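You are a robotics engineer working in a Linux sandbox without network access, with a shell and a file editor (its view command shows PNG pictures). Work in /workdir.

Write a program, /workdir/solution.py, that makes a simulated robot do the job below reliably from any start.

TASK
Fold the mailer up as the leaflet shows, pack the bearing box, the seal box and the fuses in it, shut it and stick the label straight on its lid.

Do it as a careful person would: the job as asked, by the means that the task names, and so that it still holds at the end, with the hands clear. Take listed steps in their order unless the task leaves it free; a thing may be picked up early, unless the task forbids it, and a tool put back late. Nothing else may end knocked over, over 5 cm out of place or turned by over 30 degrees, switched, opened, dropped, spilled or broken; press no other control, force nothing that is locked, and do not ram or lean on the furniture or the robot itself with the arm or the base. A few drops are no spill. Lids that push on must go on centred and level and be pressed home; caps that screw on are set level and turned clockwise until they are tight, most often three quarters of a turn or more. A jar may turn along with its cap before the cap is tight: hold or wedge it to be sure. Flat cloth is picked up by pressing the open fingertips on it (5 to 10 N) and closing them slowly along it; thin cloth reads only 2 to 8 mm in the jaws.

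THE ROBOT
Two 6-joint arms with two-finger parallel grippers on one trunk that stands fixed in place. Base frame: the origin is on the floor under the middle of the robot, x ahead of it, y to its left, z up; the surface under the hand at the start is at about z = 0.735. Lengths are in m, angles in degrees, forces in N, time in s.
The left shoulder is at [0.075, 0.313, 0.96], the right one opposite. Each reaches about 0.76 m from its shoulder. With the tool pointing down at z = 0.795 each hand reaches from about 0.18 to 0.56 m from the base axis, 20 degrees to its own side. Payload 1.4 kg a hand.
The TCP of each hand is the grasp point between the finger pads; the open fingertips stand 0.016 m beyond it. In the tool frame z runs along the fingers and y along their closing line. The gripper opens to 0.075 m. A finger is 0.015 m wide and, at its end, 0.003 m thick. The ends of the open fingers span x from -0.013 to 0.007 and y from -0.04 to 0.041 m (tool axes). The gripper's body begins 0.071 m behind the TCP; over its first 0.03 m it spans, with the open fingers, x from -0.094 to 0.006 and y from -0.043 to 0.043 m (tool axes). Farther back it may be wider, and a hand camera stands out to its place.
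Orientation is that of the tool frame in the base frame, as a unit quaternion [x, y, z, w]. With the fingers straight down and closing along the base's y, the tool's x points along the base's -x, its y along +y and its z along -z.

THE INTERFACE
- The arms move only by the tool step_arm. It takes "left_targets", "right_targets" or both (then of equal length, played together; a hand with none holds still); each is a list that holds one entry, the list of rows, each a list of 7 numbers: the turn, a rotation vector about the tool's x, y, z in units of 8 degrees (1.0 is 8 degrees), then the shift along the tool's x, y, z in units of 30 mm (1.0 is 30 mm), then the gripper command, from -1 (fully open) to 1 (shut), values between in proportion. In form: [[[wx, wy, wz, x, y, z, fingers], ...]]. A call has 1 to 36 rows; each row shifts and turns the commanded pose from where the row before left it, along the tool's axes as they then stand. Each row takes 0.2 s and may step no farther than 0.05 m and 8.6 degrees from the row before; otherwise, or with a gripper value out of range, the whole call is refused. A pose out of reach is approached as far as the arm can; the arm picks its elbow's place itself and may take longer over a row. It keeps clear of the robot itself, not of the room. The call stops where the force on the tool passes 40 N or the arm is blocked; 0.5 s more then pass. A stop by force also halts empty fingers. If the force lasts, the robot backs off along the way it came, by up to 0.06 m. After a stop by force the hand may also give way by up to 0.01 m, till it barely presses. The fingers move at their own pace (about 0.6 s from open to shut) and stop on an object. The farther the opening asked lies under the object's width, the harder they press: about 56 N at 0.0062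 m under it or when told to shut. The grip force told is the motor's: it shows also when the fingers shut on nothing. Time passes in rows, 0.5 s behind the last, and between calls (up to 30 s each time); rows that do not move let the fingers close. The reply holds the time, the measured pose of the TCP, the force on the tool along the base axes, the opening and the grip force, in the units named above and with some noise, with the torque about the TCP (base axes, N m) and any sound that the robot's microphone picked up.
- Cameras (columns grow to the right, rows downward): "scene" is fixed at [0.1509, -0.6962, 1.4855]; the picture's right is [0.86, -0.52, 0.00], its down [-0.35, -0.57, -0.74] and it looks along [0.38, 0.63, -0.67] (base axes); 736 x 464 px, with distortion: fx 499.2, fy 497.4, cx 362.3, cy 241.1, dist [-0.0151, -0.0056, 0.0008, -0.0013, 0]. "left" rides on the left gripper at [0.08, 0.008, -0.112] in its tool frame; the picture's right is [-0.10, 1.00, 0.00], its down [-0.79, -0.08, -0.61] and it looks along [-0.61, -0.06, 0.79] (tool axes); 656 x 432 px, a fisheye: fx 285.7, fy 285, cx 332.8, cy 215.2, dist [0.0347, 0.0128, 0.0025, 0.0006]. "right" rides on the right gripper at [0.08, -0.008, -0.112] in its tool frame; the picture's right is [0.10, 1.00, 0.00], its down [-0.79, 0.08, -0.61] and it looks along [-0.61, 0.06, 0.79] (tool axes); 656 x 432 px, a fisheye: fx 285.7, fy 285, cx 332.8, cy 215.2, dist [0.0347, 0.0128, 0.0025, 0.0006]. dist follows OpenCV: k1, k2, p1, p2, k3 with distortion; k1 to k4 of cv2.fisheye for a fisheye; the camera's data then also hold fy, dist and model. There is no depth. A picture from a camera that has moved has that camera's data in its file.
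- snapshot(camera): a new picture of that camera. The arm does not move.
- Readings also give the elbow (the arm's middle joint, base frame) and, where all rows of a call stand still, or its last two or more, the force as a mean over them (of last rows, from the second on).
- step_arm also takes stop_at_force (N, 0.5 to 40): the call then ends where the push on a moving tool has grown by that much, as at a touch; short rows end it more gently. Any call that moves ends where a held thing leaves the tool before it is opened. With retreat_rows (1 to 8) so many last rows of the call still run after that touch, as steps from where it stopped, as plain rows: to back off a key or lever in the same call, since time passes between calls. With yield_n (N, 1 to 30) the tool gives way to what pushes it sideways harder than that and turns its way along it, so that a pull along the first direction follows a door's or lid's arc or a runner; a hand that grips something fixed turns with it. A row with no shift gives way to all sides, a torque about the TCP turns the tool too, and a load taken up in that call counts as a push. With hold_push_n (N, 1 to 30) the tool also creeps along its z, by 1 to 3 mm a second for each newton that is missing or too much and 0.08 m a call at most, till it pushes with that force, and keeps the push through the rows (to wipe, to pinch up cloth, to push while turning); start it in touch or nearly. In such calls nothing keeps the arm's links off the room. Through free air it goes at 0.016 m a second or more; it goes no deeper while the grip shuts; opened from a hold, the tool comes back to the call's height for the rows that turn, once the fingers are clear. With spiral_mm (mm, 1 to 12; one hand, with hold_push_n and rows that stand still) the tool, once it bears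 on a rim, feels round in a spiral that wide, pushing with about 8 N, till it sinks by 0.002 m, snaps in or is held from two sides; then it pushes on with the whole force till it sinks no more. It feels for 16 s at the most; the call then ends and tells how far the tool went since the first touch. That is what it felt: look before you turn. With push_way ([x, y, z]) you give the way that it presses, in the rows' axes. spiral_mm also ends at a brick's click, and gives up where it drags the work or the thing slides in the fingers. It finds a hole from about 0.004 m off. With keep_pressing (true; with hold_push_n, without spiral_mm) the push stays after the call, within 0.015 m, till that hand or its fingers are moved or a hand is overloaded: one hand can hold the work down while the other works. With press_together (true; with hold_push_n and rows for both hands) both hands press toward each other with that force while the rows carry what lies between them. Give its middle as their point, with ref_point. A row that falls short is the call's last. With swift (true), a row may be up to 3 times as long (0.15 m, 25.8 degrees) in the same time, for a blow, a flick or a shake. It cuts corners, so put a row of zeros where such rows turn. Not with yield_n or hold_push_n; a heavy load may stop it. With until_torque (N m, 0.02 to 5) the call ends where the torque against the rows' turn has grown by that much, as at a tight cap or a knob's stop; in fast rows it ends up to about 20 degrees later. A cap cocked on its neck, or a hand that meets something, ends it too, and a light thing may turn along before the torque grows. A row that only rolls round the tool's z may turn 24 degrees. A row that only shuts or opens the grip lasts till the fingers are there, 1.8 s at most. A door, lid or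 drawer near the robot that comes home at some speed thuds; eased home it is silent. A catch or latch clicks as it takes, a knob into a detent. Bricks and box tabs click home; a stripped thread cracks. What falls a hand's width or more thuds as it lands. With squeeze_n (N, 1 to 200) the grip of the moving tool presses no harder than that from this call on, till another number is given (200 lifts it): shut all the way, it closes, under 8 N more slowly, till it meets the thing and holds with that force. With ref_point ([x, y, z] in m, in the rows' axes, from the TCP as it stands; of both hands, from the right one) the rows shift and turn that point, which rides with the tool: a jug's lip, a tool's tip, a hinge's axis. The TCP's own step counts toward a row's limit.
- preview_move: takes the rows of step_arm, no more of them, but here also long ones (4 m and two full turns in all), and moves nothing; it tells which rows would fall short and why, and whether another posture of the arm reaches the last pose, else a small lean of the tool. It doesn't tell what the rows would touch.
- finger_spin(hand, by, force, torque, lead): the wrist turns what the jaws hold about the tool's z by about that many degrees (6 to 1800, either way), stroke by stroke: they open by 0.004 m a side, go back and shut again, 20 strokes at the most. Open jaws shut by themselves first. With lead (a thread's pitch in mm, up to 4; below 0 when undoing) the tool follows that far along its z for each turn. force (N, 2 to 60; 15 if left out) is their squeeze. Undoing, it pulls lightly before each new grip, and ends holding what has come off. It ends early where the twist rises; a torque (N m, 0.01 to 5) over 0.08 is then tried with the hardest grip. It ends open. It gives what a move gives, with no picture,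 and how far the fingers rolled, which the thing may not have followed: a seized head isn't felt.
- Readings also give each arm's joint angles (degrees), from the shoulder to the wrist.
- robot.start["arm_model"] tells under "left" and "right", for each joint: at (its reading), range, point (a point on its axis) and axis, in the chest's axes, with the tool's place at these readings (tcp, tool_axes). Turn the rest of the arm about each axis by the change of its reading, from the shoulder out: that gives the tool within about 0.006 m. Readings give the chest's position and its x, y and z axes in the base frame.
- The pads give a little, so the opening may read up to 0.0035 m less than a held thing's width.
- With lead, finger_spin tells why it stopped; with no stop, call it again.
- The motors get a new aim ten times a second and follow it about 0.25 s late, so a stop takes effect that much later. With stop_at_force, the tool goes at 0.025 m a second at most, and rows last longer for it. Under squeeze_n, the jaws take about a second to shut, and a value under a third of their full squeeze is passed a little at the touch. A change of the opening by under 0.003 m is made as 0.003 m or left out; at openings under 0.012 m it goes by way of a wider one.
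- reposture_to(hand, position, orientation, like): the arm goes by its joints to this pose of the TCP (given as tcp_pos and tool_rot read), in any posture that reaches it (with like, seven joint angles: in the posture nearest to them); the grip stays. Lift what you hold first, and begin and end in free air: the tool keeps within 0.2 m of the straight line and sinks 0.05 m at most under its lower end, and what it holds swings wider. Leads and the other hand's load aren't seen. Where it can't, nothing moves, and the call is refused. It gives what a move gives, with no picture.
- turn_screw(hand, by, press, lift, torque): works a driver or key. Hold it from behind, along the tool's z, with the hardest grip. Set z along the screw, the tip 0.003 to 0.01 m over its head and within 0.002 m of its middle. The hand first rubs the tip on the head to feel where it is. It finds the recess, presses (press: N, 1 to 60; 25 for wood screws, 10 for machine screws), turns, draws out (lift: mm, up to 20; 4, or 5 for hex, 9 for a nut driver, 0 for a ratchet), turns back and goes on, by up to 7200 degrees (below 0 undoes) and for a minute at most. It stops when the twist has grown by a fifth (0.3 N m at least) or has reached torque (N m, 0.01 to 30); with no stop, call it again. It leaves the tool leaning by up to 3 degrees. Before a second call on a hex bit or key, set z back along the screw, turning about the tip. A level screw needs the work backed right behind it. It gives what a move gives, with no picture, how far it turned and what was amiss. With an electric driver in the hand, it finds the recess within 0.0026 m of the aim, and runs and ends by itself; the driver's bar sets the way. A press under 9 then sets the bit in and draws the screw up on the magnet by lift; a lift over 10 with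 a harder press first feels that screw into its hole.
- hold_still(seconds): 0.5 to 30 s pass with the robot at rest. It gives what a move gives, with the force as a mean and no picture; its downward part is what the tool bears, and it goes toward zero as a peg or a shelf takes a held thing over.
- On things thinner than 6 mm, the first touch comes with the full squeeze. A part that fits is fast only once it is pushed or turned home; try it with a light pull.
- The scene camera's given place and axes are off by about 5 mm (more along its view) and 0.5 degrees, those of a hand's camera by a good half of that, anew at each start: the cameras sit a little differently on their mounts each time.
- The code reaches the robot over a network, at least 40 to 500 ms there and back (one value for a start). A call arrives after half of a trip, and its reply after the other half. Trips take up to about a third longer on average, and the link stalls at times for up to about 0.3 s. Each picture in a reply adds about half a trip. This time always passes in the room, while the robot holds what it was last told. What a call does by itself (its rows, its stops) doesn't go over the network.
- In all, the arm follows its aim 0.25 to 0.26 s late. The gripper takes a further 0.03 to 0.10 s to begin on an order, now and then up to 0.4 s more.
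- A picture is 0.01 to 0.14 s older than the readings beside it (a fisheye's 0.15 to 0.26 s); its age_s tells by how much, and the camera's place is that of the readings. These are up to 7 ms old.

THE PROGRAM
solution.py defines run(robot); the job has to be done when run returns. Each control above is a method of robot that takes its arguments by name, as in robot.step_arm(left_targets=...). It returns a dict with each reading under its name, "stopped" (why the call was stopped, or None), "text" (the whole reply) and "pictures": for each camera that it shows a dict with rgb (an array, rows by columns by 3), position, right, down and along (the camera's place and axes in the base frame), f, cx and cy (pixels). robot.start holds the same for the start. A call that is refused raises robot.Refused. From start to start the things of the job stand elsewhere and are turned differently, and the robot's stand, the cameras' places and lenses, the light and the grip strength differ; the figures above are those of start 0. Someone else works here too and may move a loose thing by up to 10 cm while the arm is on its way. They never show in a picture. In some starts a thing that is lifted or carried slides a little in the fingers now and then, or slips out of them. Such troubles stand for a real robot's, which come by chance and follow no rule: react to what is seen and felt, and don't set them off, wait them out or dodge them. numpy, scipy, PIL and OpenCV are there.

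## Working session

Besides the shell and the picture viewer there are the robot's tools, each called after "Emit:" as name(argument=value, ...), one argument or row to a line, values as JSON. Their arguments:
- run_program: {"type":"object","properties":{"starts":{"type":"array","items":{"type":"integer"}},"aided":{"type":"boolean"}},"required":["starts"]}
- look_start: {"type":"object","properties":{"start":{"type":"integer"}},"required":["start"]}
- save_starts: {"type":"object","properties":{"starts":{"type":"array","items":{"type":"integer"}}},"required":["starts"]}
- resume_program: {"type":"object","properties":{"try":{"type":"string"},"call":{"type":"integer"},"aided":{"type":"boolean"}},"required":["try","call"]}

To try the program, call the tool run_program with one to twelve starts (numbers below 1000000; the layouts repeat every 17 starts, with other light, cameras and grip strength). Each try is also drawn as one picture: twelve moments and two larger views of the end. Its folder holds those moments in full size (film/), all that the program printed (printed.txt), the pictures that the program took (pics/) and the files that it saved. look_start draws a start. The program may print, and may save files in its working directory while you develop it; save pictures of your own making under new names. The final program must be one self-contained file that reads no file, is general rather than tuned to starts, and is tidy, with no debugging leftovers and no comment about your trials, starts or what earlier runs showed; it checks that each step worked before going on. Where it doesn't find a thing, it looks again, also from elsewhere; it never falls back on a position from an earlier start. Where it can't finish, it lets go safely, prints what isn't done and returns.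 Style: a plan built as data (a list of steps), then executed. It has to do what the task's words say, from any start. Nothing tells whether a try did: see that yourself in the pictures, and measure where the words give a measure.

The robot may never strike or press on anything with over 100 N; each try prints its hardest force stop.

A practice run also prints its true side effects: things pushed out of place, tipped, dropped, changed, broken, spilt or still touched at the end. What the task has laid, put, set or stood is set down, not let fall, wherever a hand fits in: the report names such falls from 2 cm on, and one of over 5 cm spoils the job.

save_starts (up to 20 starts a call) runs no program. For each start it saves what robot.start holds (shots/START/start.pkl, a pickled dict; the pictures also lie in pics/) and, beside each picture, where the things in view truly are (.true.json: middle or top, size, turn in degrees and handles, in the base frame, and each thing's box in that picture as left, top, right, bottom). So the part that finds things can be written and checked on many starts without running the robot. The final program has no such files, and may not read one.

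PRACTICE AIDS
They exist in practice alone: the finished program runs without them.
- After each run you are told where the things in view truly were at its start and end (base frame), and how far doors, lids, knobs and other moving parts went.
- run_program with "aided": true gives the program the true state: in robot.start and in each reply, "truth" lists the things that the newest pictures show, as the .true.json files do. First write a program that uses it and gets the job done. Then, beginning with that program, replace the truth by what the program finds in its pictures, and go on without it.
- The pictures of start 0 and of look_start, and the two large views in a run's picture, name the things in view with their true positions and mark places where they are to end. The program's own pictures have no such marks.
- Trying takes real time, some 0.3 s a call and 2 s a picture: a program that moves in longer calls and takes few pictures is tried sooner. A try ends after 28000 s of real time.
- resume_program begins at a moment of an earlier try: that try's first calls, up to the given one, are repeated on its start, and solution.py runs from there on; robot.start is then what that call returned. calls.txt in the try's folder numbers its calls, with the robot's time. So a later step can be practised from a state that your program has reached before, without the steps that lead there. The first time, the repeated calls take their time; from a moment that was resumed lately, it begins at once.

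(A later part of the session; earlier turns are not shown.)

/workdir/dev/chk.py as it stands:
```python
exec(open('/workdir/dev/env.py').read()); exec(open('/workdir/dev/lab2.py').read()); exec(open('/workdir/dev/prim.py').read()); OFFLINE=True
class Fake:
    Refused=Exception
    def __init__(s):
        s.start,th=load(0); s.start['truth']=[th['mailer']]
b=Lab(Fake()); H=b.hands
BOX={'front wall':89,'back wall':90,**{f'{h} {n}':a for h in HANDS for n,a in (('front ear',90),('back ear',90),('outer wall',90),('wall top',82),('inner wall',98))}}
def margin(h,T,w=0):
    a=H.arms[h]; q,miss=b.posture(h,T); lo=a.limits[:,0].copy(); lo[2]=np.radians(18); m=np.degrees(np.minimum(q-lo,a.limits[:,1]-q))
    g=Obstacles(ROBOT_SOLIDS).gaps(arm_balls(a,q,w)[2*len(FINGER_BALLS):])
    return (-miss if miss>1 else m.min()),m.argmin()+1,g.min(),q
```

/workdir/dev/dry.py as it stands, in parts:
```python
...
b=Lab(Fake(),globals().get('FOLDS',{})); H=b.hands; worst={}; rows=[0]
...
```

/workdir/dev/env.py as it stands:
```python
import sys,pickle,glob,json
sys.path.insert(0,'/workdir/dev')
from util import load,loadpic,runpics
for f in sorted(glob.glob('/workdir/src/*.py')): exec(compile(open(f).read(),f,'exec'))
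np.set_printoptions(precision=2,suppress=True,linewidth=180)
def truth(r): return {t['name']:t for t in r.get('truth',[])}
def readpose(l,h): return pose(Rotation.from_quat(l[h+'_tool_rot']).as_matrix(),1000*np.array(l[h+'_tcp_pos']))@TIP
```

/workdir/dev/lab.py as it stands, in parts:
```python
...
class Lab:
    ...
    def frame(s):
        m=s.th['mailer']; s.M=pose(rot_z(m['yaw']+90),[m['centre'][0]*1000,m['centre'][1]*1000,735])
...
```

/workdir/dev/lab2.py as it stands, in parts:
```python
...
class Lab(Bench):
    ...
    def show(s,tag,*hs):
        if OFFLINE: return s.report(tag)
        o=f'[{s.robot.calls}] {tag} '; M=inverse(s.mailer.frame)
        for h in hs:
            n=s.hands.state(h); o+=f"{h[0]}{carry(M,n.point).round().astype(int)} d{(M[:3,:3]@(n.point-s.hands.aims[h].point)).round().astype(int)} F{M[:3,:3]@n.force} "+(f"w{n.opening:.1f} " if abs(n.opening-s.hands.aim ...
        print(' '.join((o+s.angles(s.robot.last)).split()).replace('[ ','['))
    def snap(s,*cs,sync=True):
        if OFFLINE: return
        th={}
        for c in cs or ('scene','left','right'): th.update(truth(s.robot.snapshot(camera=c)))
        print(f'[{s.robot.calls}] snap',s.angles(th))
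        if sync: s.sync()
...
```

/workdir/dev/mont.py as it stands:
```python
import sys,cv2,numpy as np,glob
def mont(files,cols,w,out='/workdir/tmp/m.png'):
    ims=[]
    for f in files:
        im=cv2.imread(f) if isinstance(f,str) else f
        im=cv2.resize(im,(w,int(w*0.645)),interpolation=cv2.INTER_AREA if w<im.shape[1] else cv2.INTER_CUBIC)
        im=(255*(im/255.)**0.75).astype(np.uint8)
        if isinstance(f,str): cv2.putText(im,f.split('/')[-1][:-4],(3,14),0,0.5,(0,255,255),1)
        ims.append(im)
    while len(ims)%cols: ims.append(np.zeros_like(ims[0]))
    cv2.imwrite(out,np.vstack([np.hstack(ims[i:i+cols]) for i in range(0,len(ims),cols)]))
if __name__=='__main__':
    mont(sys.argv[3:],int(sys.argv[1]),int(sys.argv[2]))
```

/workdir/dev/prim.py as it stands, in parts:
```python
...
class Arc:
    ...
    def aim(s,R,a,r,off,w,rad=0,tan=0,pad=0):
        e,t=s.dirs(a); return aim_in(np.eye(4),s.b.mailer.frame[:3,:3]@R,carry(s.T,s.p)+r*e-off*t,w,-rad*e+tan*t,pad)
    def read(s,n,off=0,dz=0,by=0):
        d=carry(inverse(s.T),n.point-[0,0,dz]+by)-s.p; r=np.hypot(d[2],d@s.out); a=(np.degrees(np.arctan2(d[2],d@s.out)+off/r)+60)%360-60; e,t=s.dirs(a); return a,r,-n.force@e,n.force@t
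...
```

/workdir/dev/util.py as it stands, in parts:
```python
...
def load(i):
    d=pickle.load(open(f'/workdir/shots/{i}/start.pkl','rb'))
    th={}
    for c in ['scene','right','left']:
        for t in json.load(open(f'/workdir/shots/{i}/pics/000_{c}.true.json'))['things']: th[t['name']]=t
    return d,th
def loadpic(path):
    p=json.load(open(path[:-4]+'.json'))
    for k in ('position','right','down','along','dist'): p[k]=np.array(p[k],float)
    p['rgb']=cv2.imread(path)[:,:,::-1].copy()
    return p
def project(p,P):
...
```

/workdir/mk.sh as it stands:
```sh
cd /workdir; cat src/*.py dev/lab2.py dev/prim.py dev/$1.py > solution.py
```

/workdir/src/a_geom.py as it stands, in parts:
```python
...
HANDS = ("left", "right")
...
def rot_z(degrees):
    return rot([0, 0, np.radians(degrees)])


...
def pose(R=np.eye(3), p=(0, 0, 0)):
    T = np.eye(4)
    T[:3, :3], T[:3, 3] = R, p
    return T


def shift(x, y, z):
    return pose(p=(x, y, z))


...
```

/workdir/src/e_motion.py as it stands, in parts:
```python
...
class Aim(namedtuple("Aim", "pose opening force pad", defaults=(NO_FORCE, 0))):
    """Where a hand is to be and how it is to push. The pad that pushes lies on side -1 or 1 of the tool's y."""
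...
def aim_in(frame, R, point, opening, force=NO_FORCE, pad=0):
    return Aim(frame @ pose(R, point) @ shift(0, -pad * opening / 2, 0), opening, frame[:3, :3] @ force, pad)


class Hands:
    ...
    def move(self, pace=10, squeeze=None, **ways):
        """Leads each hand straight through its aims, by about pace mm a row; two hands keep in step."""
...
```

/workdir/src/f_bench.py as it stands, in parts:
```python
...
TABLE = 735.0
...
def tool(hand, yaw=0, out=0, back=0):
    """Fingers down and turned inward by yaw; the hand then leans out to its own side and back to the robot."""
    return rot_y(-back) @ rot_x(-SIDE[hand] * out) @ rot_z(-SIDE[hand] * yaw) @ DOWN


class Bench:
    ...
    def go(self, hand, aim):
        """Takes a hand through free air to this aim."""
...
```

View /workdir/tmp/m.png

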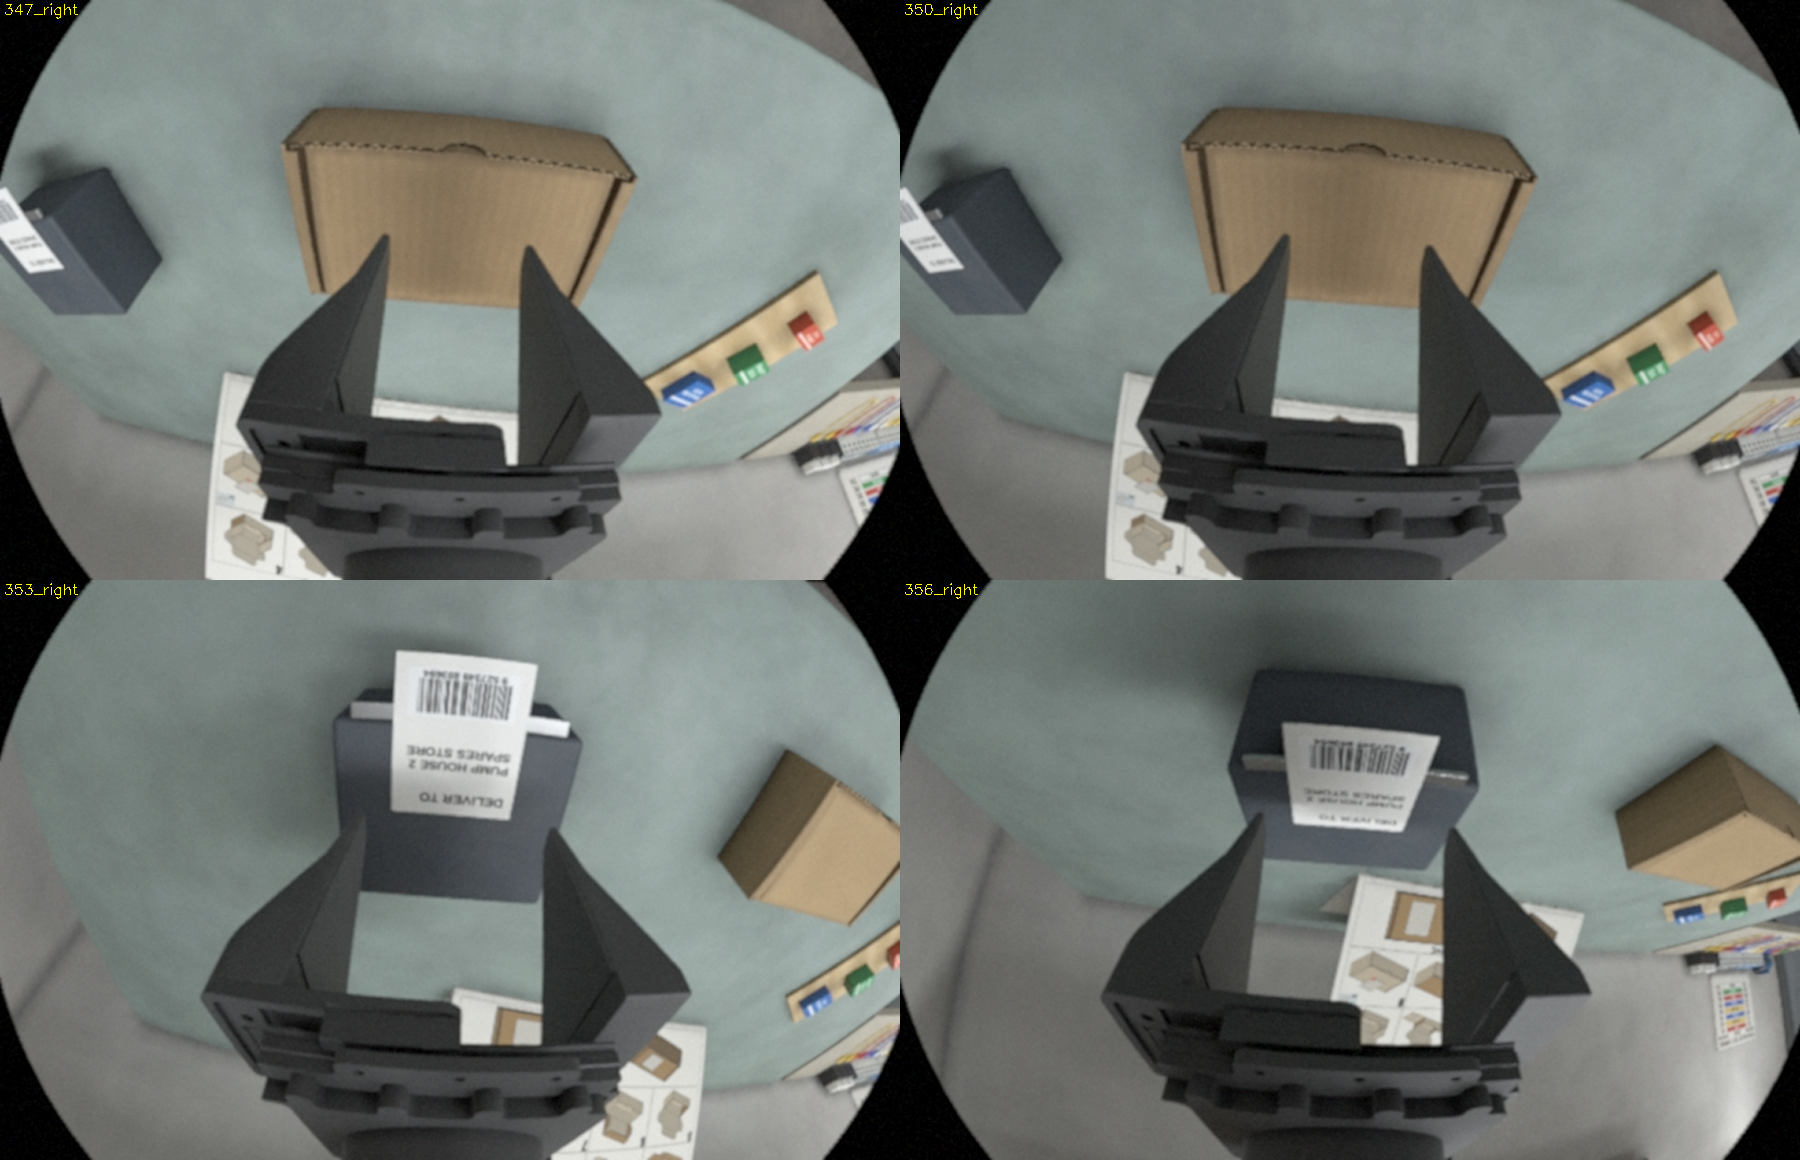

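```bash
cd /workdir && cat > tmp/s2.py <<'EOF'
exec(open('/workdir/dev/chk.py').read())
h='right'
for i in range(17):
    th=load(i)[1]
    if 'label' not in th: print(i,'-'); continue
    t=th['label']; L=pose(rot_z(t['yaw']+90),1000*np.array(t['centre'])); o=''
    for yaw in (90,-90):
      for out in (0,):
        ok=[]
        for back in range(0,90,4):
            m,j,g,q=margin(h,L@pose(tool(h,yaw=yaw,back=back,out=out),[-30,0,0]),30)
            if m>0 and g>10: ok.append(back)
        o+=f' yaw{yaw} out{out}:{ok[:1]+ok[-1:]}'
    print(i,t['centre'][:2],t['yaw']+90,o)
EOF
python3 tmp/s2.py; python3 - <<'EOF'
import cv2
a=cv2.imread('/workdir/runs/049_start0/pics/353_right.png')[40:200,230:440]; b=cv2.imread('/workdir/runs/049_start0/pics/356_right.png')[60:220,225:435]
cv2.imwrite('/workdir/tmp/m.png',cv2.resize(cv2.hconcat([a,b]),None,fx=3.5,fy=3.5,interpolation=cv2.INTER_CUBIC))
EOF
```

```text
0 [0.409, -0.417] 11.0  yaw90 out0:[] yaw-90 out0:[0, 68]
1 [0.333, -0.483] 31.0  yaw90 out0:[] yaw-90 out0:[0, 80]
2 [0.309, -0.473] 31.0  yaw90 out0:[] yaw-90 out0:[0, 80]
3 [0.329, -0.431] -1.0  yaw90 out0:[0, 32] yaw-90 out0:[0, 60]
4 [0.398, -0.489] 23.0  yaw90 out0:[] yaw-90 out0:[0, 88]
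5 [0.482, -0.345] -32.0  yaw90 out0:[0, 80] yaw-90 out0:[0, 68]
6 [0.41, -0.443] -17.0  yaw90 out0:[0, 60] yaw-90 out0:[0, 56]
7 [0.422, -0.311] -8.0  yaw90 out0:[0, 60] yaw-90 out0:[0, 56]
8 [0.37, -0.475] 18.0  yaw90 out0:[] yaw-90 out0:[0, 88]
9 [0.373, -0.547] -28.0  yaw90 out0:[0, 56] yaw-90 out0:[0, 60]
10 [0.533, -0.298] -23.0  yaw90 out0:[0, 80] yaw-90 out0:[0, 72]
11 [0.407, -0.498] 12.0  yaw90 out0:[] yaw-90 out0:[0, 84]
12 [0.315, -0.449] 6.0  yaw90 out0:[] yaw-90 out0:[0, 48]
13 [0.338, -0.472] 26.0  yaw90 out0:[] yaw-90 out0:[0, 84]
14 [0.36, -0.468] 7.0  yaw90 out0:[] yaw-90 out0:[0, 80]
15 [0.351, -0.415] -15.0  yaw90 out0:[0, 44] yaw-90 out0:[0, 48]
16 [0.427, -0.32] -5.0  yaw90 out0:[0, 60] yaw-90 out0:[0, 56]
```

View /workdir/tmp/m.png

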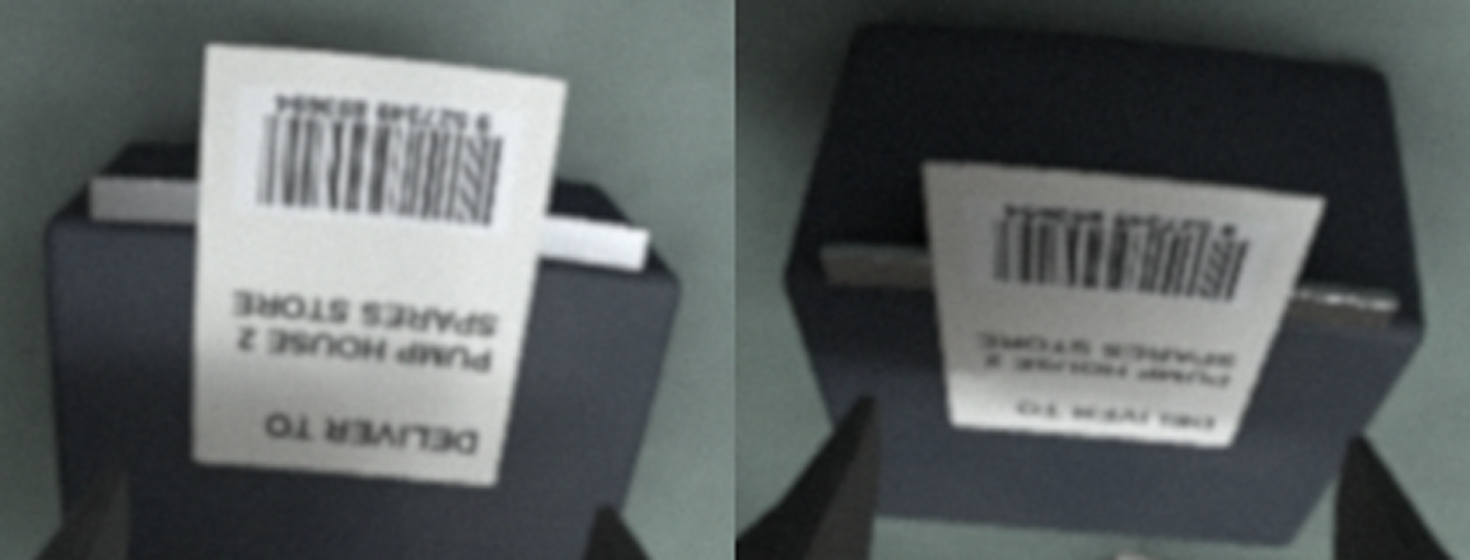

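```bash
cd /workdir && cat > tmp/s2.py <<'EOF'
exec(open('/workdir/dev/chk.py').read())
h='right'
def scan(L):
    o=''
    for yaw,out in ((90,-30),(90,-15),(90,0),(90,30),(-90,-30),(-90,0),(-90,15),(-90,30)):
        ok=[]
        for back in range(0,90,6):
            m,j,g,q=margin(h,L@pose(tool(h,yaw=yaw,back=back,out=out),[-30,0,0]),30)
            if m>0 and g>10: ok.append(back)
        o+=f' {yaw}/{out}:'+('-'.join(map(str,ok[:1]+ok[-1:])) or '    ').ljust(5)
    return o
for i in (0,1,2,3,5,9,11,12,15):
    t=load(i)[1]['label']; L=pose(rot_z(t['yaw']+90),1000*np.array(t['centre']))
    print(i,scan(L))
for x,y,psi in ((400,-70,0),(400,-70,20),(400,-140,0),(400,0,0)): print(x,y,psi,scan(pose(rot_z(psi),[x,y,TABLE+60])@shift(0,-20,0)))
EOF
python3 tmp/s2.py
```

```text
0  90/-30:0-48  90/-15:0-54  90/0:      90/30:      -90/-30:0-54  -90/0:0-66  -90/15:0-84  -90/30:0-84 
1  90/-30:      90/-15:      90/0:      90/30:      -90/-30:0-78  -90/0:0-78  -90/15:0-66  -90/30:6-36 
2  90/-30:      90/-15:      90/0:      90/30:      -90/-30:0-30  -90/0:0-78  -90/15:0-72  -90/30:0-48 
3  90/-30:0-36  90/-15:0-36  90/0:0-30  90/30:      -90/-30:0-36  -90/0:0-60  -90/15:0-54  -90/30:0-48 
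5  90/-30:6-84  90/-15:0-84  90/0:0-78  90/30:0-60  -90/-30:      -90/0:0-66  -90/15:0-66  -90/30:0-60 
9  90/-30:0-66  90/-15:0-60  90/0:0-54  90/30:0-66  -90/-30:0-54  -90/0:0-60  -90/15:0-72  -90/30:0-78 
11  90/-30:      90/-15:      90/0:      90/30:      -90/-30:0-54  -90/0:0-84  -90/15:0-84  -90/30:12-78
12  90/-30:0-30  90/-15:0-6   90/0:      90/30:      -90/-30:0-36  -90/0:0-48  -90/15:0-42  -90/30:0-72 
15  90/-30:0-60  90/-15:0-48  90/0:0-42  90/30:0-18  -90/-30:0-42  -90/0:0-48  -90/15:0-54  -90/30:0-66 
400 -70 0  90/-30:0-72  90/-15:0-66  90/0:0-60  90/30:0-54  -90/-30:      -90/0:      -90/15:0-54  -90/30:0-54 
400 -70 20  90/-30:0-66  90/-15:0-54  90/0:0-54  90/30:0-60  -90/-30:0-60  -90/0:0-60  -90/15:0-60  -90/30:0-66 
400 -140 0  90/-30:0-84  90/-15:0-66  90/0:0-54  90/30:0-48  -90/-30:      -90/0:0-54  -90/15:0-48  -90/30:0-54 
400 0 0  90/-30:24-36 90/-15:0-72  90/0:0-42  90/30:0-54  -90/-30:      -90/0:      -90/15:      -90/30:36-60
```

```bash
cd /workdir && cat > dev/e19.py <<'EOF'
FOLDS={'front wall':90,'back wall':90,'left lid wing':94,'right lid wing':96,'tuck flap':90,'lid':90,**{f'{h} {n}':a for h in HANDS for n,a in (('front ear',90),('back ear',90),('outer wall',90),('wall top',82),('inner wall',98))}}
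AT=[398,-70,0]
def exp(b):
    b.snap(); H=b.hands; L=pose(rot_z(11),[409,-417,810]); h='right'; R=tool(h,yaw=-90,back=50,out=15)
    def say(t): b.show(t,h); b.snap(sync=False); l=b.robot.th.get('label',{}); print('   ',[l.get(k) for k in ('centre','size','yaw','tilt','foot_top_z')])
    b.go('left',Aim(pose(tool('left',yaw=70,out=55),[400,-150,TABLE+140]),75))
    def at(x,z,w,up=0): a=aim_in(L,R,[x,0,z],w); return a._replace(pose=a.pose@shift(0,0,-up))
    b.go(h,at(-28,3,30,30)); H.move(pace=4,**{h:[at(-28,3,30)]}); say('at')
    H.move(pace=3,squeeze=200,**{h:[at(-28,3,0)]*4}); say('shut')
    H.move(pace=3,**{h:[at(-21,23,0)]}); say('peel1')
    H.move(pace=3,**{h:[at(-14,45,0)]}); say('peel2')
    H.move(pace=3,**{h:[at(-14,80,0)]}); say('up')
EOF
python3 dev/dry.py e19; sh mk.sh e19
```

```text
at arms=-16 cmd=-19 r:feeder=6 r:J4=2
    [None, None, None, None, None]
shut r:feeder=3
    [None, None, None, None, None]
peel1 r:feeder=9
    [None, None, None, None, None]
peel2 
    [None, None, None, None, None]
up 
    [None, None, None, None, None]
time 24.2
```

Emit:
resume_program(
  try="048_start0",
  call=287,
  aided=true,
)

```text
start 0: the program crashed; ended at 700 s after 0 calls; force stops 0; side effects: none; picture: runs/050_start0/film.png
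truly, at the start (base frame, m): mailer middle [0.364, -0.08, 0.736], turned -92.0 degrees; bearing box middle [0.63, 0.273, 0.753], turned 65.0 degrees; mailer inside top [0.368, -0.08, 0.738], turned -92.0 degrees; seal box middle [0.562, 0.324, 0.758], turned 54.0 degrees; fuses middle [0.493, 0.375, 0.755], turned 64.0 degrees; label middle [0.409, -0.417, 0.81], turned -79.0 degrees; mailer front wall middle [0.279, -0.077, 0.736], turned to 0.0 degrees (shut 90.0, open 0.0); mailer right front ear middle [0.276, -0.192, 0.736], turned to -0.0 degrees (shut 90.0, open 0.0); mailer right outer wall middle [0.36, -0.202, 0.736], turned to -0.0 degrees (shut 90.0, open 0.0); mailer right wall top middle [0.358, -0.235, 0.736], turned to 0.0 degrees (shut 90.0, open 0.0); mailer back wall middle [0.449, -0.083, 0.736], turned to -0.0 degrees (shut 90.0, open 0.0); mailer right inner wall middle [0.357, -0.267, 0.736], turned to 0.0 degrees (shut 90.0, open 0.0); mailer right back ear middle [0.444, -0.198, 0.736], turned to 0.0 degrees (shut 90.0, open 0.0); mailer left front ear middle [0.283, 0.038, 0.736], turned to -0.0 degrees (shut 90.0, open 0.0); mailer left outer wall middle [0.368, 0.042, 0.736], turned to -0.0 degrees (shut 90.0, open 0.0); mailer left wall top middle [0.369, 0.075, 0.736], turned to 0.0 degrees (shut 90.0, open 0.0)
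truly, at the end (base frame, m): bearing box middle [0.63, 0.273, 0.753], turned 65.0 degrees; seal box middle [0.562, 0.324, 0.758], turned 54.0 degrees; fuses middle [0.493, 0.375, 0.755], turned 64.0 degrees; label middle [0.409, -0.417, 0.81], turned -79.0 degrees; mailer lid middle [0.398, -0.069, 0.792], turned to 91.4 degrees (shut 90.0, open 0.0); mailer front wall middle [0.341, -0.071, 0.765], turned to 89.3 degrees (shut 90.0, open 0.0); mailer tuck flap middle [0.344, -0.071, 0.764], turned to 88.2 degrees (shut 90.0, open 0.0); mailer right wall top middle [0.4, -0.159, 0.795], turned to 80.6 degrees (shut 90.0, open 0.0); mailer left wall top middle [0.395, 0.021, 0.795], turned to 81.0 degrees (shut 90.0, open 0.0); mailer right lid wing middle [0.401, -0.149, 0.771], turned to 95.4 degrees (shut 90.0, open 0.0); mailer right inner wall middle [0.4, -0.155, 0.767], turned to 98.6 degrees (shut 90.0, open 0.0); mailer left inner wall middle [0.395, 0.017, 0.767], turned to 98.2 degrees (shut 90.0, open 0.0); mailer right outer wall middle [0.4, -0.162, 0.766], turned to 89.6 degrees (shut 90.0, open 0.0); mailer back wall middle [0.453, -0.067, 0.766], turned to 91.0 degrees (shut 90.0, open 0.0); mailer left outer wall middle [0.395, 0.025, 0.766], turned to 89.6 degrees (shut 90.0, open 0.0); spares board middle [0.562, 0.324, 0.739], turned 61.0 degrees
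truly, parts that move: mailer front wall turns from 90 (shut) to 0 (open) degrees: 0 at the start, 0 to 89.3 on the way, 89.3 at the end; mailer right front ear turns from 90 (shut) to 0 (open) degrees: -0 at the start, -0 to -0 on the way, -0 at the end; mailer right outer wall turns from 90 (shut) to 0 (open) degrees: -0 at the start, -0 to 89.6 on the way, 89.6 at the end; mailer right wall top turns from 90 (shut) to 0 (open) degrees: 0 at the start, 0 to 80.6 on the way, 80.6 at the end; mailer back wall turns from 90 (shut) to 0 (open) degrees: -0 at the start, -0 to 91 on the way, 91 at the end; mailer right inner wall turns from 90 (shut) to 0 (open) degrees: 0 at the start, 0 to 98.6 on the way, 98.6 at the end; mailer right back ear turns from 90 (shut) to 0 (open) degrees: 0 at the start, 0 to 0 on the way, 0 at the end; mailer left front ear turns from 90 (shut) to 0 (open) degrees: -0 at the start, -0 to -0 on the way, -0 at the end
Traceback (most recent call last):
  File "solution.py", line 609, in run
    b=Lab(robot,globals().get('FOLDS',{}))
  File "solution.py", line 582, in __init__
    s.mailer=Mailer(np.eye(4),folds); s.sync()
                                      ~~~~~~^^
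  File "solution.py", line 586, in sync
    def sync(s,**k): s.mailer=s.true_mailer()
                              ~~~~~~~~~~~~~^^
  File "solution.py", line 584, in true_mailer
    th=s.robot.th; m=th['mailer']
                     ~~^^^^^^^^^^
KeyError: 'mailer'
```

```bash
cd /workdir && sed -i "s/th=s.robot.th; m=th\['mailer'\]/th=s.robot.th; m=th.get('mailer') or dict(centre=np.array(AT)\/1000,yaw=AT[2]-90)/" dev/lab2.py; sed -i 's/\[400,-150,TABLE+140\]/[430,-130,TABLE+130]/; s/AT=\[398,-70,0\]/AT=[398,-69,2]/' dev/e19.py; python3 dev/dry.py e19 | grep -v None; sh mk.sh e19
```

```text
at r:feeder=6 r:J4=2
shut r:feeder=3
peel1 r:feeder=9
peel2 
up 
time 24.0
```

Emit:
resume_program(
  try="048_start0",
  call=287,
  aided=true,
)

```text
start 0: the program ran to its end; ended at 707 s after 7 calls; force stops 0; side effects: none; picture: runs/051_start0/film.png
truly, at the start (base frame, m): mailer middle [0.364, -0.08, 0.736], turned -92.0 degrees; bearing box middle [0.63, 0.273, 0.753], turned 65.0 degrees; mailer inside top [0.368, -0.08, 0.738], turned -92.0 degrees; seal box middle [0.562, 0.324, 0.758], turned 54.0 degrees; fuses middle [0.493, 0.375, 0.755], turned 64.0 degrees; label middle [0.409, -0.417, 0.81], turned -79.0 degrees; mailer front wall middle [0.279, -0.077, 0.736], turned to 0.0 degrees (shut 90.0, open 0.0); mailer right front ear middle [0.276, -0.192, 0.736], turned to -0.0 degrees (shut 90.0, open 0.0); mailer right outer wall middle [0.36, -0.202, 0.736], turned to -0.0 degrees (shut 90.0, open 0.0); mailer right wall top middle [0.358, -0.235, 0.736], turned to 0.0 degrees (shut 90.0, open 0.0); mailer back wall middle [0.449, -0.083, 0.736], turned to -0.0 degrees (shut 90.0, open 0.0); mailer right inner wall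 middle [0.357, -0.267, 0.736], turned to 0.0 degrees (shut 90.0, open 0.0); mailer right back ear middle [0.444, -0.198, 0.736], turned to 0.0 degrees (shut 90.0, open 0.0); mailer left front ear middle [0.283, 0.038, 0.736], turned to -0.0 degrees (shut 90.0, open 0.0); mailer left outer wall middle [0.368, 0.042, 0.736], turned to -0.0 degrees (shut 90.0, open 0.0); mailer left wall top middle [0.369, 0.075, 0.736], turned to 0.0 degrees (shut 90.0, open 0.0)
truly, at the end (base frame, m): bearing box middle [0.63, 0.273, 0.753], turned 65.0 degrees; seal box middle [0.562, 0.324, 0.758], turned 54.0 degrees; fuses middle [0.493, 0.375, 0.755], turned 64.0 degrees; label middle [0.409, -0.417, 0.81], turned -79.0 degrees; mailer lid middle [0.398, -0.069, 0.792], turned to 91.4 degrees (shut 90.0, open 0.0); mailer front wall middle [0.341, -0.071, 0.765], turned to 89.3 degrees (shut 90.0, open 0.0); mailer tuck flap middle [0.344, -0.071, 0.764], turned to 88.2 degrees (shut 90.0, open 0.0); mailer right wall top middle [0.4, -0.159, 0.795], turned to 80.6 degrees (shut 90.0, open 0.0); mailer back wall middle [0.453, -0.067, 0.766], turned to 91.0 degrees (shut 90.0, open 0.0); mailer right lid wing middle [0.401, -0.149, 0.771], turned to 95.4 degrees (shut 90.0, open 0.0); mailer right inner wall middle [0.4, -0.155, 0.767], turned to 98.6 degrees (shut 90.0, open 0.0); mailer left wall top middle [0.395, 0.021, 0.795], turned to 81.0 degrees (shut 90.0, open 0.0); mailer right outer wall middle [0.4, -0.162, 0.766], turned to 89.6 degrees (shut 90.0, open 0.0); mailer left back ear middle [0.426, 0.022, 0.764], turned to 89.5 degrees (shut 90.0, open 0.0); mailer left lid wing middle [0.396, 0.012, 0.771], turned to 93.4 degrees (shut 90.0, open 0.0); mailer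 left inner wall middle [0.395, 0.017, 0.767], turned to 98.2 degrees (shut 90.0, open 0.0)
truly, parts that move: mailer front wall turns from 90 (shut) to 0 (open) degrees: 0 at the start, 0 to 89.3 on the way, 89.3 at the end; mailer right front ear turns from 90 (shut) to 0 (open) degrees: -0 at the start, -0 to -0 on the way, -0 at the end; mailer right outer wall turns from 90 (shut) to 0 (open) degrees: -0 at the start, -0 to 89.6 on the way, 89.6 at the end; mailer right wall top turns from 90 (shut) to 0 (open) degrees: 0 at the start, 0 to 80.6 on the way, 80.6 at the end; mailer back wall turns from 90 (shut) to 0 (open) degrees: -0 at the start, -0 to 91 on the way, 91 at the end; mailer right inner wall turns from 90 (shut) to 0 (open) degrees: 0 at the start, 0 to 98.6 on the way, 98.6 at the end; mailer right back ear turns from 90 (shut) to 0 (open) degrees: 0 at the start, 0 to 0 on the way, 0 at the end; mailer left front ear turns from 90 (shut) to 0 (open) degrees: -0 at the start, -0 to -0 on the way, -0 at the end
[3] snap bw=91 fw=89 liw=98 low=90 lwt=81 l=91 riw=99 rlw=95 row=90 rwt=81 tf=88
   >> left hand out of reach, approached as far as the arm can: row 24 (row 24: the arm would meet the other arm; short by 0.042 m and 5.0 degrees)
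TROUBLE a place was out of reach
[4] stop l[85 5 141] d[0 0 0] F[-0. 0.8 0.5] r[-56 -18 127] d[-9 -15 1] F[1.2 1.9 -2.1]
[7] snap lbe=90 llw=93
```

```bash
cd /workdir && python3 dev/mont.py 3 600 $(ls runs/051_start0/pics/*.png | tail -15)
```

```text
(no output)
```

View /workdir/tmp/m.png

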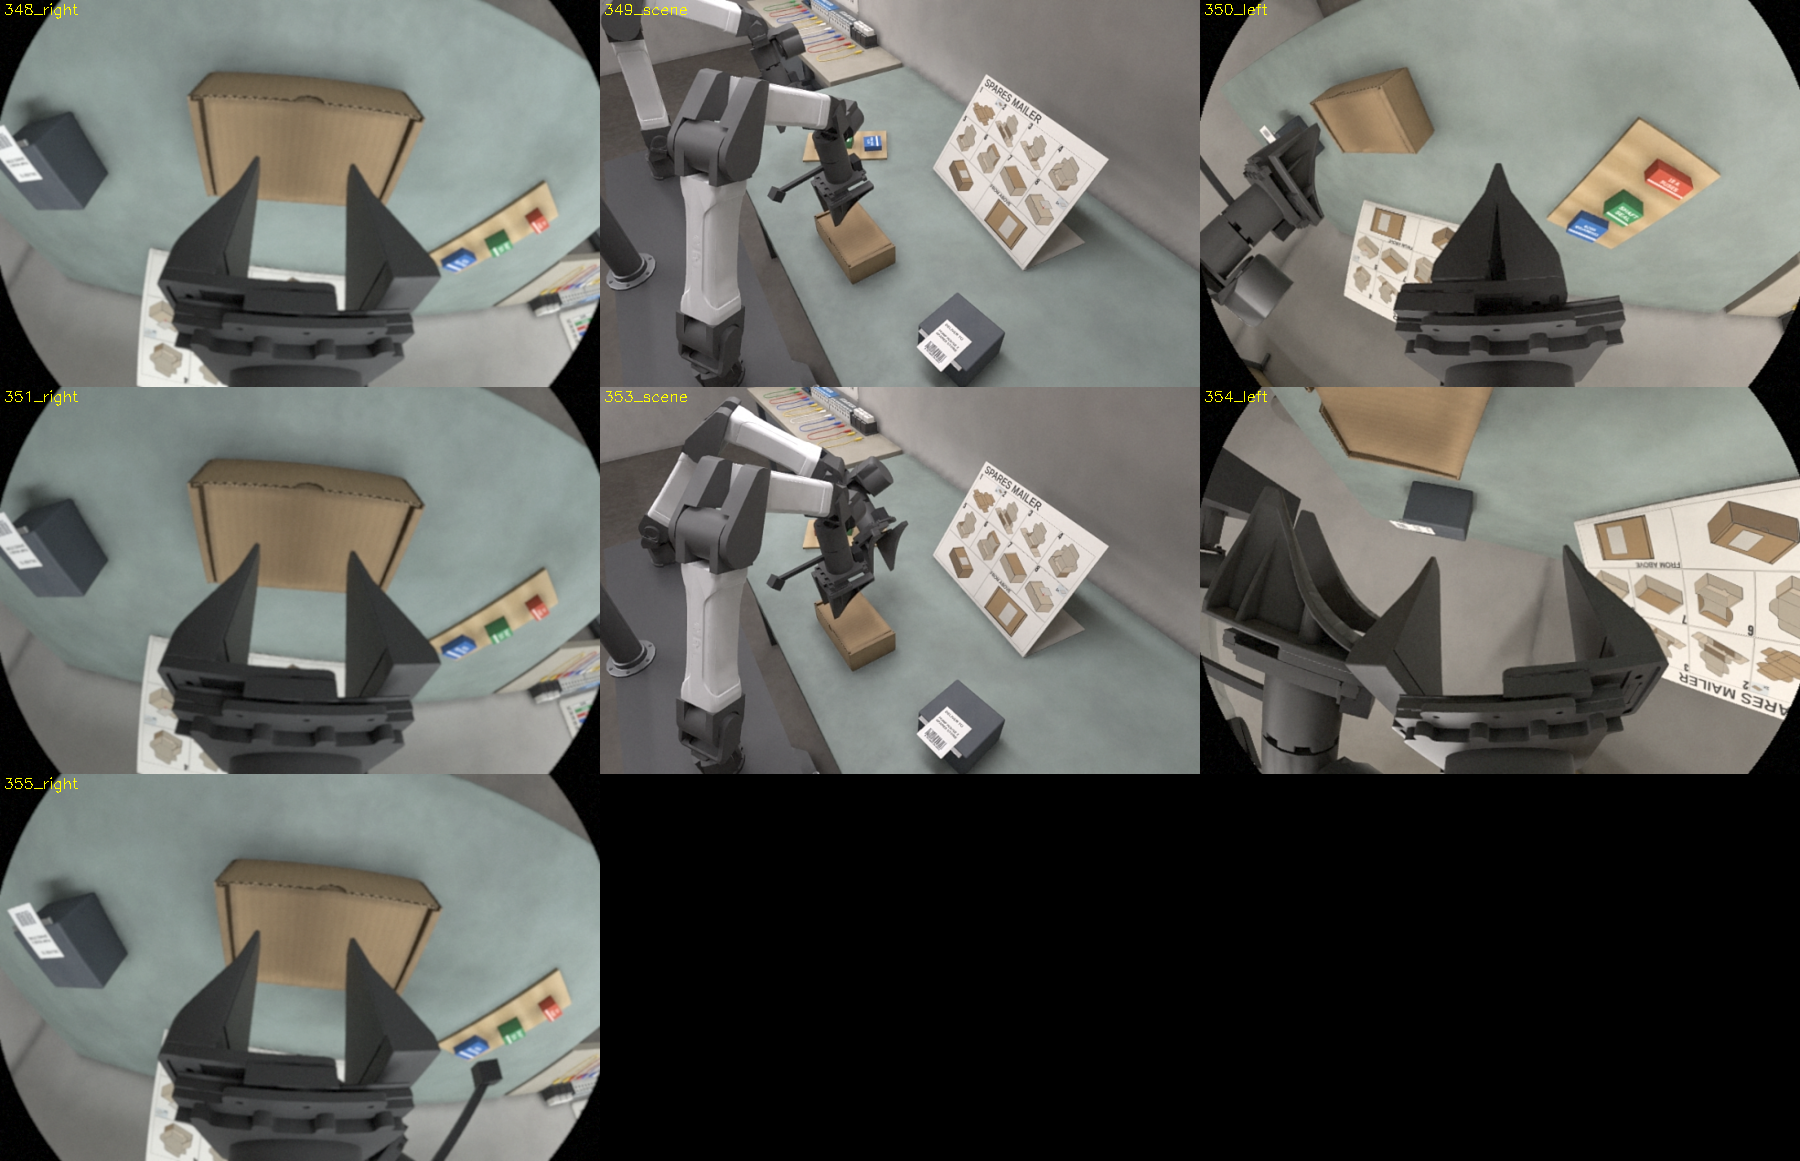

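```bash
cd /workdir && python3 - <<'EOF'
s=open('dev/e19.py').read()
l="    b.go('left',Aim(pose(tool('left',yaw=70,out=55),[430,-130,TABLE+130]),75))\n"
s=s.replace(l,'').replace("b.go(h,at(-28,3,30,30));","b.go(h,at(-28,3,30,30)); "+l.strip()+";")
open('dev/e19.py','w').write(s)
EOF
sh mk.sh e19
```

```text
(no output)
```

Emit:
resume_program(
  try="048_start0",
  call=287,
  aided=true,
)

```text
start 0: the program ran to its end; ended at 732 s after 25 calls; force stops 0; side effects: pk label is still touched; picture: runs/052_start0/film.png
truly, at the start (base frame, m): mailer middle [0.364, -0.08, 0.736], turned -92.0 degrees; bearing box middle [0.63, 0.273, 0.753], turned 65.0 degrees; mailer inside top [0.368, -0.08, 0.738], turned -92.0 degrees; seal box middle [0.562, 0.324, 0.758], turned 54.0 degrees; fuses middle [0.493, 0.375, 0.755], turned 64.0 degrees; label middle [0.409, -0.417, 0.81], turned -79.0 degrees; mailer front wall middle [0.279, -0.077, 0.736], turned to 0.0 degrees (shut 90.0, open 0.0); mailer right front ear middle [0.276, -0.192, 0.736], turned to -0.0 degrees (shut 90.0, open 0.0); mailer right outer wall middle [0.36, -0.202, 0.736], turned to -0.0 degrees (shut 90.0, open 0.0); mailer right wall top middle [0.358, -0.235, 0.736], turned to 0.0 degrees (shut 90.0, open 0.0); mailer back wall middle [0.449, -0.083, 0.736], turned to -0.0 degrees (shut 90.0, open 0.0); mailer right inner wall middle [0.357, -0.267, 0.736], turned to 0.0 degrees (shut 90.0, open 0.0); mailer right back ear middle [0.444, -0.198, 0.736], turned to 0.0 degrees (shut 90.0, open 0.0); mailer left front ear middle [0.283, 0.038, 0.736], turned to -0.0 degrees (shut 90.0, open 0.0); mailer left outer wall middle [0.368, 0.042, 0.736], turned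 to -0.0 degrees (shut 90.0, open 0.0); mailer left wall top middle [0.369, 0.075, 0.736], turned to 0.0 degrees (shut 90.0, open 0.0)
truly, at the end (base frame, m): mailer middle [0.398, -0.069, 0.736], turned -88.0 degrees; bearing box middle [0.63, 0.273, 0.753], turned 65.0 degrees; mailer inside top [0.402, -0.069, 0.738], turned -88.0 degrees; seal box middle [0.562, 0.324, 0.758], turned 54.0 degrees; fuses middle [0.493, 0.375, 0.755], turned 64.0 degrees; label middle [0.418, -0.418, 0.872], turned -80.0 degrees; mailer right wall top middle [0.4, -0.159, 0.795], turned to 80.6 degrees (shut 90.0, open 0.0); mailer lid middle [0.398, -0.069, 0.792], turned to 91.4 degrees (shut 90.0, open 0.0); mailer right lid wing middle [0.401, -0.149, 0.771], turned to 95.4 degrees (shut 90.0, open 0.0); mailer right inner wall middle [0.4, -0.155, 0.767], turned to 98.6 degrees (shut 90.0, open 0.0); mailer right outer wall middle [0.4, -0.162, 0.766], turned to 89.6 degrees (shut 90.0, open 0.0); mailer back wall middle [0.453, -0.067, 0.766], turned to 91.0 degrees (shut 90.0, open 0.0); label feeder middle [0.451, -0.409, 0.772], turned -79.0 degrees; mailer tuck flap middle [0.344, -0.071, 0.764], turned to 88.2 degrees (shut 90.0, open 0.0); mailer front wall middle [0.341, -0.071, 0.765], turned to 89.3 degrees (shut 90.0, open 0.0); mailer left wall top middle [0.395, 0.021, 0.795], turned to 81.0 degrees (shut 90.0, open 0.0)
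truly, parts that move: mailer front wall turns from 90 (shut) to 0 (open) degrees: 0 at the start, 0 to 89.3 on the way, 89.3 at the end; mailer right front ear turns from 90 (shut) to 0 (open) degrees: -0 at the start, -0 to -0 on the way, -0 at the end; mailer right outer wall turns from 90 (shut) to 0 (open) degrees: -0 at the start, -0 to 89.6 on the way, 89.6 at the end; mailer right wall top turns from 90 (shut) to 0 (open) degrees: 0 at the start, 0 to 80.6 on the way, 80.6 at the end; mailer back wall turns from 90 (shut) to 0 (open) degrees: -0 at the start, -0 to 91 on the way, 91 at the end; mailer right inner wall turns from 90 (shut) to 0 (open) degrees: 0 at the start, 0 to 98.6 on the way, 98.6 at the end; mailer right back ear turns from 90 (shut) to 0 (open) degrees: 0 at the start, 0 to 0 on the way, 0 at the end; mailer left front ear turns from 90 (shut) to 0 (open) degrees: -0 at the start, -0 to -0 on the way, -0 at the end
[3] snap bw=91 fw=89 liw=98 low=90 lwt=81 l=91 riw=99 rlw=95 row=90 rwt=81 tf=88
[6] at r[-29 -349 80] d[0 3 2] F[0.1 -0.7 0.1]
[9] snap 
    [[0.409, -0.417, 0.81], [0.06, 0.08, 0.0], -79.0, 0, [0.809, 0.811]]
[10] shut r[-26 -348 87] d[3 5 9] F[-0.3 -0.9 -1.3]
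[13] snap 
    [[0.412, -0.417, 0.818], [0.06, 0.08, 0.0], -79.0, 0, [0.81, 0.827]]
[14] peel1 r[-19 -349 101] d[3 3 3] F[-1.2 -0.8 0.4]
[17] snap 
    [[0.418, -0.418, 0.826], [0.06, 0.08, 0.0], -80.0, 21, [0.81, 0.841]]
[18] peel2 r[-13 -349 124] d[2 2 4] F[-0.1 -0.4 -0.4]
[21] snap 
    [[0.417, -0.419, 0.837], [0.06, 0.08, 0.0], -80.0, 43, [0.81, 0.864]]
[22] up r[-13 -348 159] d[2 2 4] F[-0.2 -0.5 -0.3]
[25] snap 
    [[0.418, -0.418, 0.872], [0.06, 0.08, 0.0], -80.0, 44, [0.844, 0.899]]
```

```bash
cd /workdir && cat > dev/zoom.py <<'EOF'
# zoom.py run x y z half(mm) n cams : crops round a 3D point in the last n pictures of each camera
import sys; sys.path.insert(0,'/workdir/dev')
from util import *
run=sys.argv[1]; P=np.array([float(x) for x in sys.argv[2:5]])/1000; half=float(sys.argv[5])/1000; n=int(sys.argv[6]); rows=[]; W=min(380,1500//n)
for c in sys.argv[7:]:
    row=[]
    for f in sorted(glob.glob(f'/workdir/runs/{run}*/pics/*_{c}.png'),key=lambda f:int(f.split('/')[-1].split('_')[0]))[-n:]:
        p=loadpic(f); u=project(p,P); s=int(2*half*p['f']/np.linalg.norm(P-p['position']))
        t=cv2.resize(cv2.getRectSubPix(p['rgb'][:,:,::-1].copy(),(s,s),tuple(np.clip(u,0,[655,431]).astype(float))),(W,W),interpolation=cv2.INTER_CUBIC); cv2.putText(t,f.split('/')[-1][:-4],(3,14),0,0.5,(0,255,255)); row.append(t)
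    rows.append(np.hstack(row+[np.zeros_like(row[0])]*(n-len(row))))
cv2.imwrite('/workdir/tmp/m.png',np.vstack(rows))
EOF
python3 dev/zoom.py 052 400 -419 830 70 5 scene left right
```

```text
(no output)
```

View /workdir/tmp/m.png

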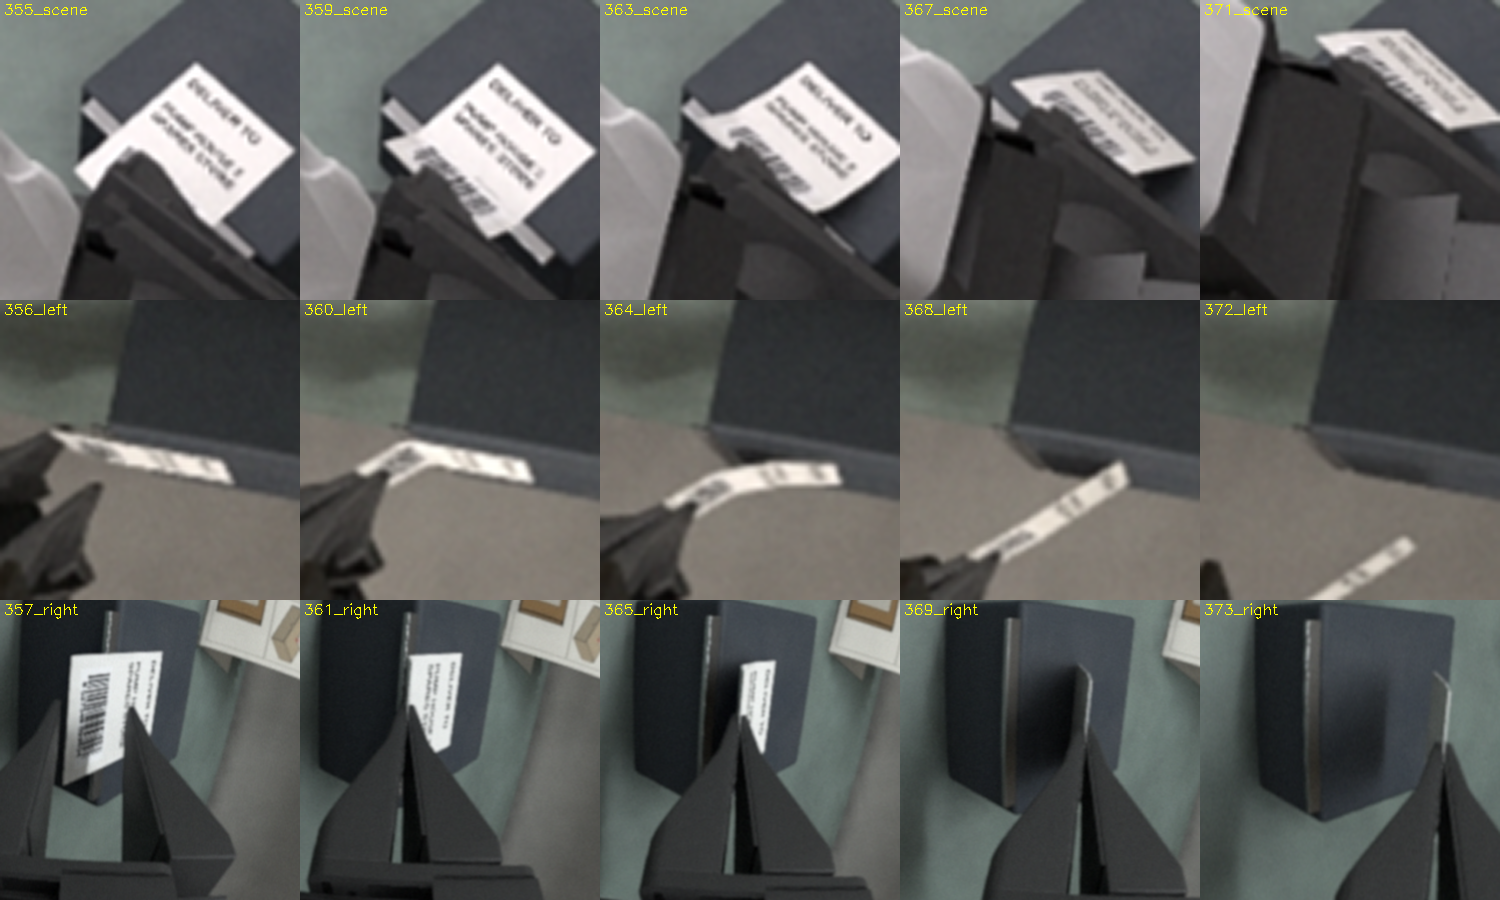

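```bash
cd /workdir && python3 - <<'EOF'
s=open('dev/e19.py').read()
s=s[:s.index("    b.go(h,at(-28")]
s+='''    b.go(h,at(-28,3,30,30)); H.move(pace=4,**{h:[at(-28,2,30)]})
    H.move(pace=3,squeeze=200,**{h:[at(-27,7,0)]*4+[at(-21,23,0),at(-14,45,0),at(-14,80,0)]})
    L=b.mailer.frame@shift(1.5,-20,60); b.go(h,at(-12,85,0)); b.go('left',b.aim(tool('left',yaw=80,out=50),[20,90,90],75)); say('over')
    H.move(pace=3,**{h:[at(-12,44,0)]}); say('touch')
    H.move(pace=3,**{h:[at(-21,23,0),at(-26,10,0)]}); say('laid')
    H.move(pace=3,**{h:[at(-26,12,16)]*3}); say('open')
    H.move(pace=3,**{h:[at(-40,14,24),at(-60,25,24)]}); say('away')
    H.move(pace=5,**{h:[at(-60,80,24)]}); say('up')
'''
open('dev/e19.py','w').write(s)
EOF
python3 dev/dry.py e19 | grep -v None; sh mk.sh e19
```

```text
over r:feeder=4
touch 
laid 
open 
away r:J6=8
up r:J6=8
time 38.2
```

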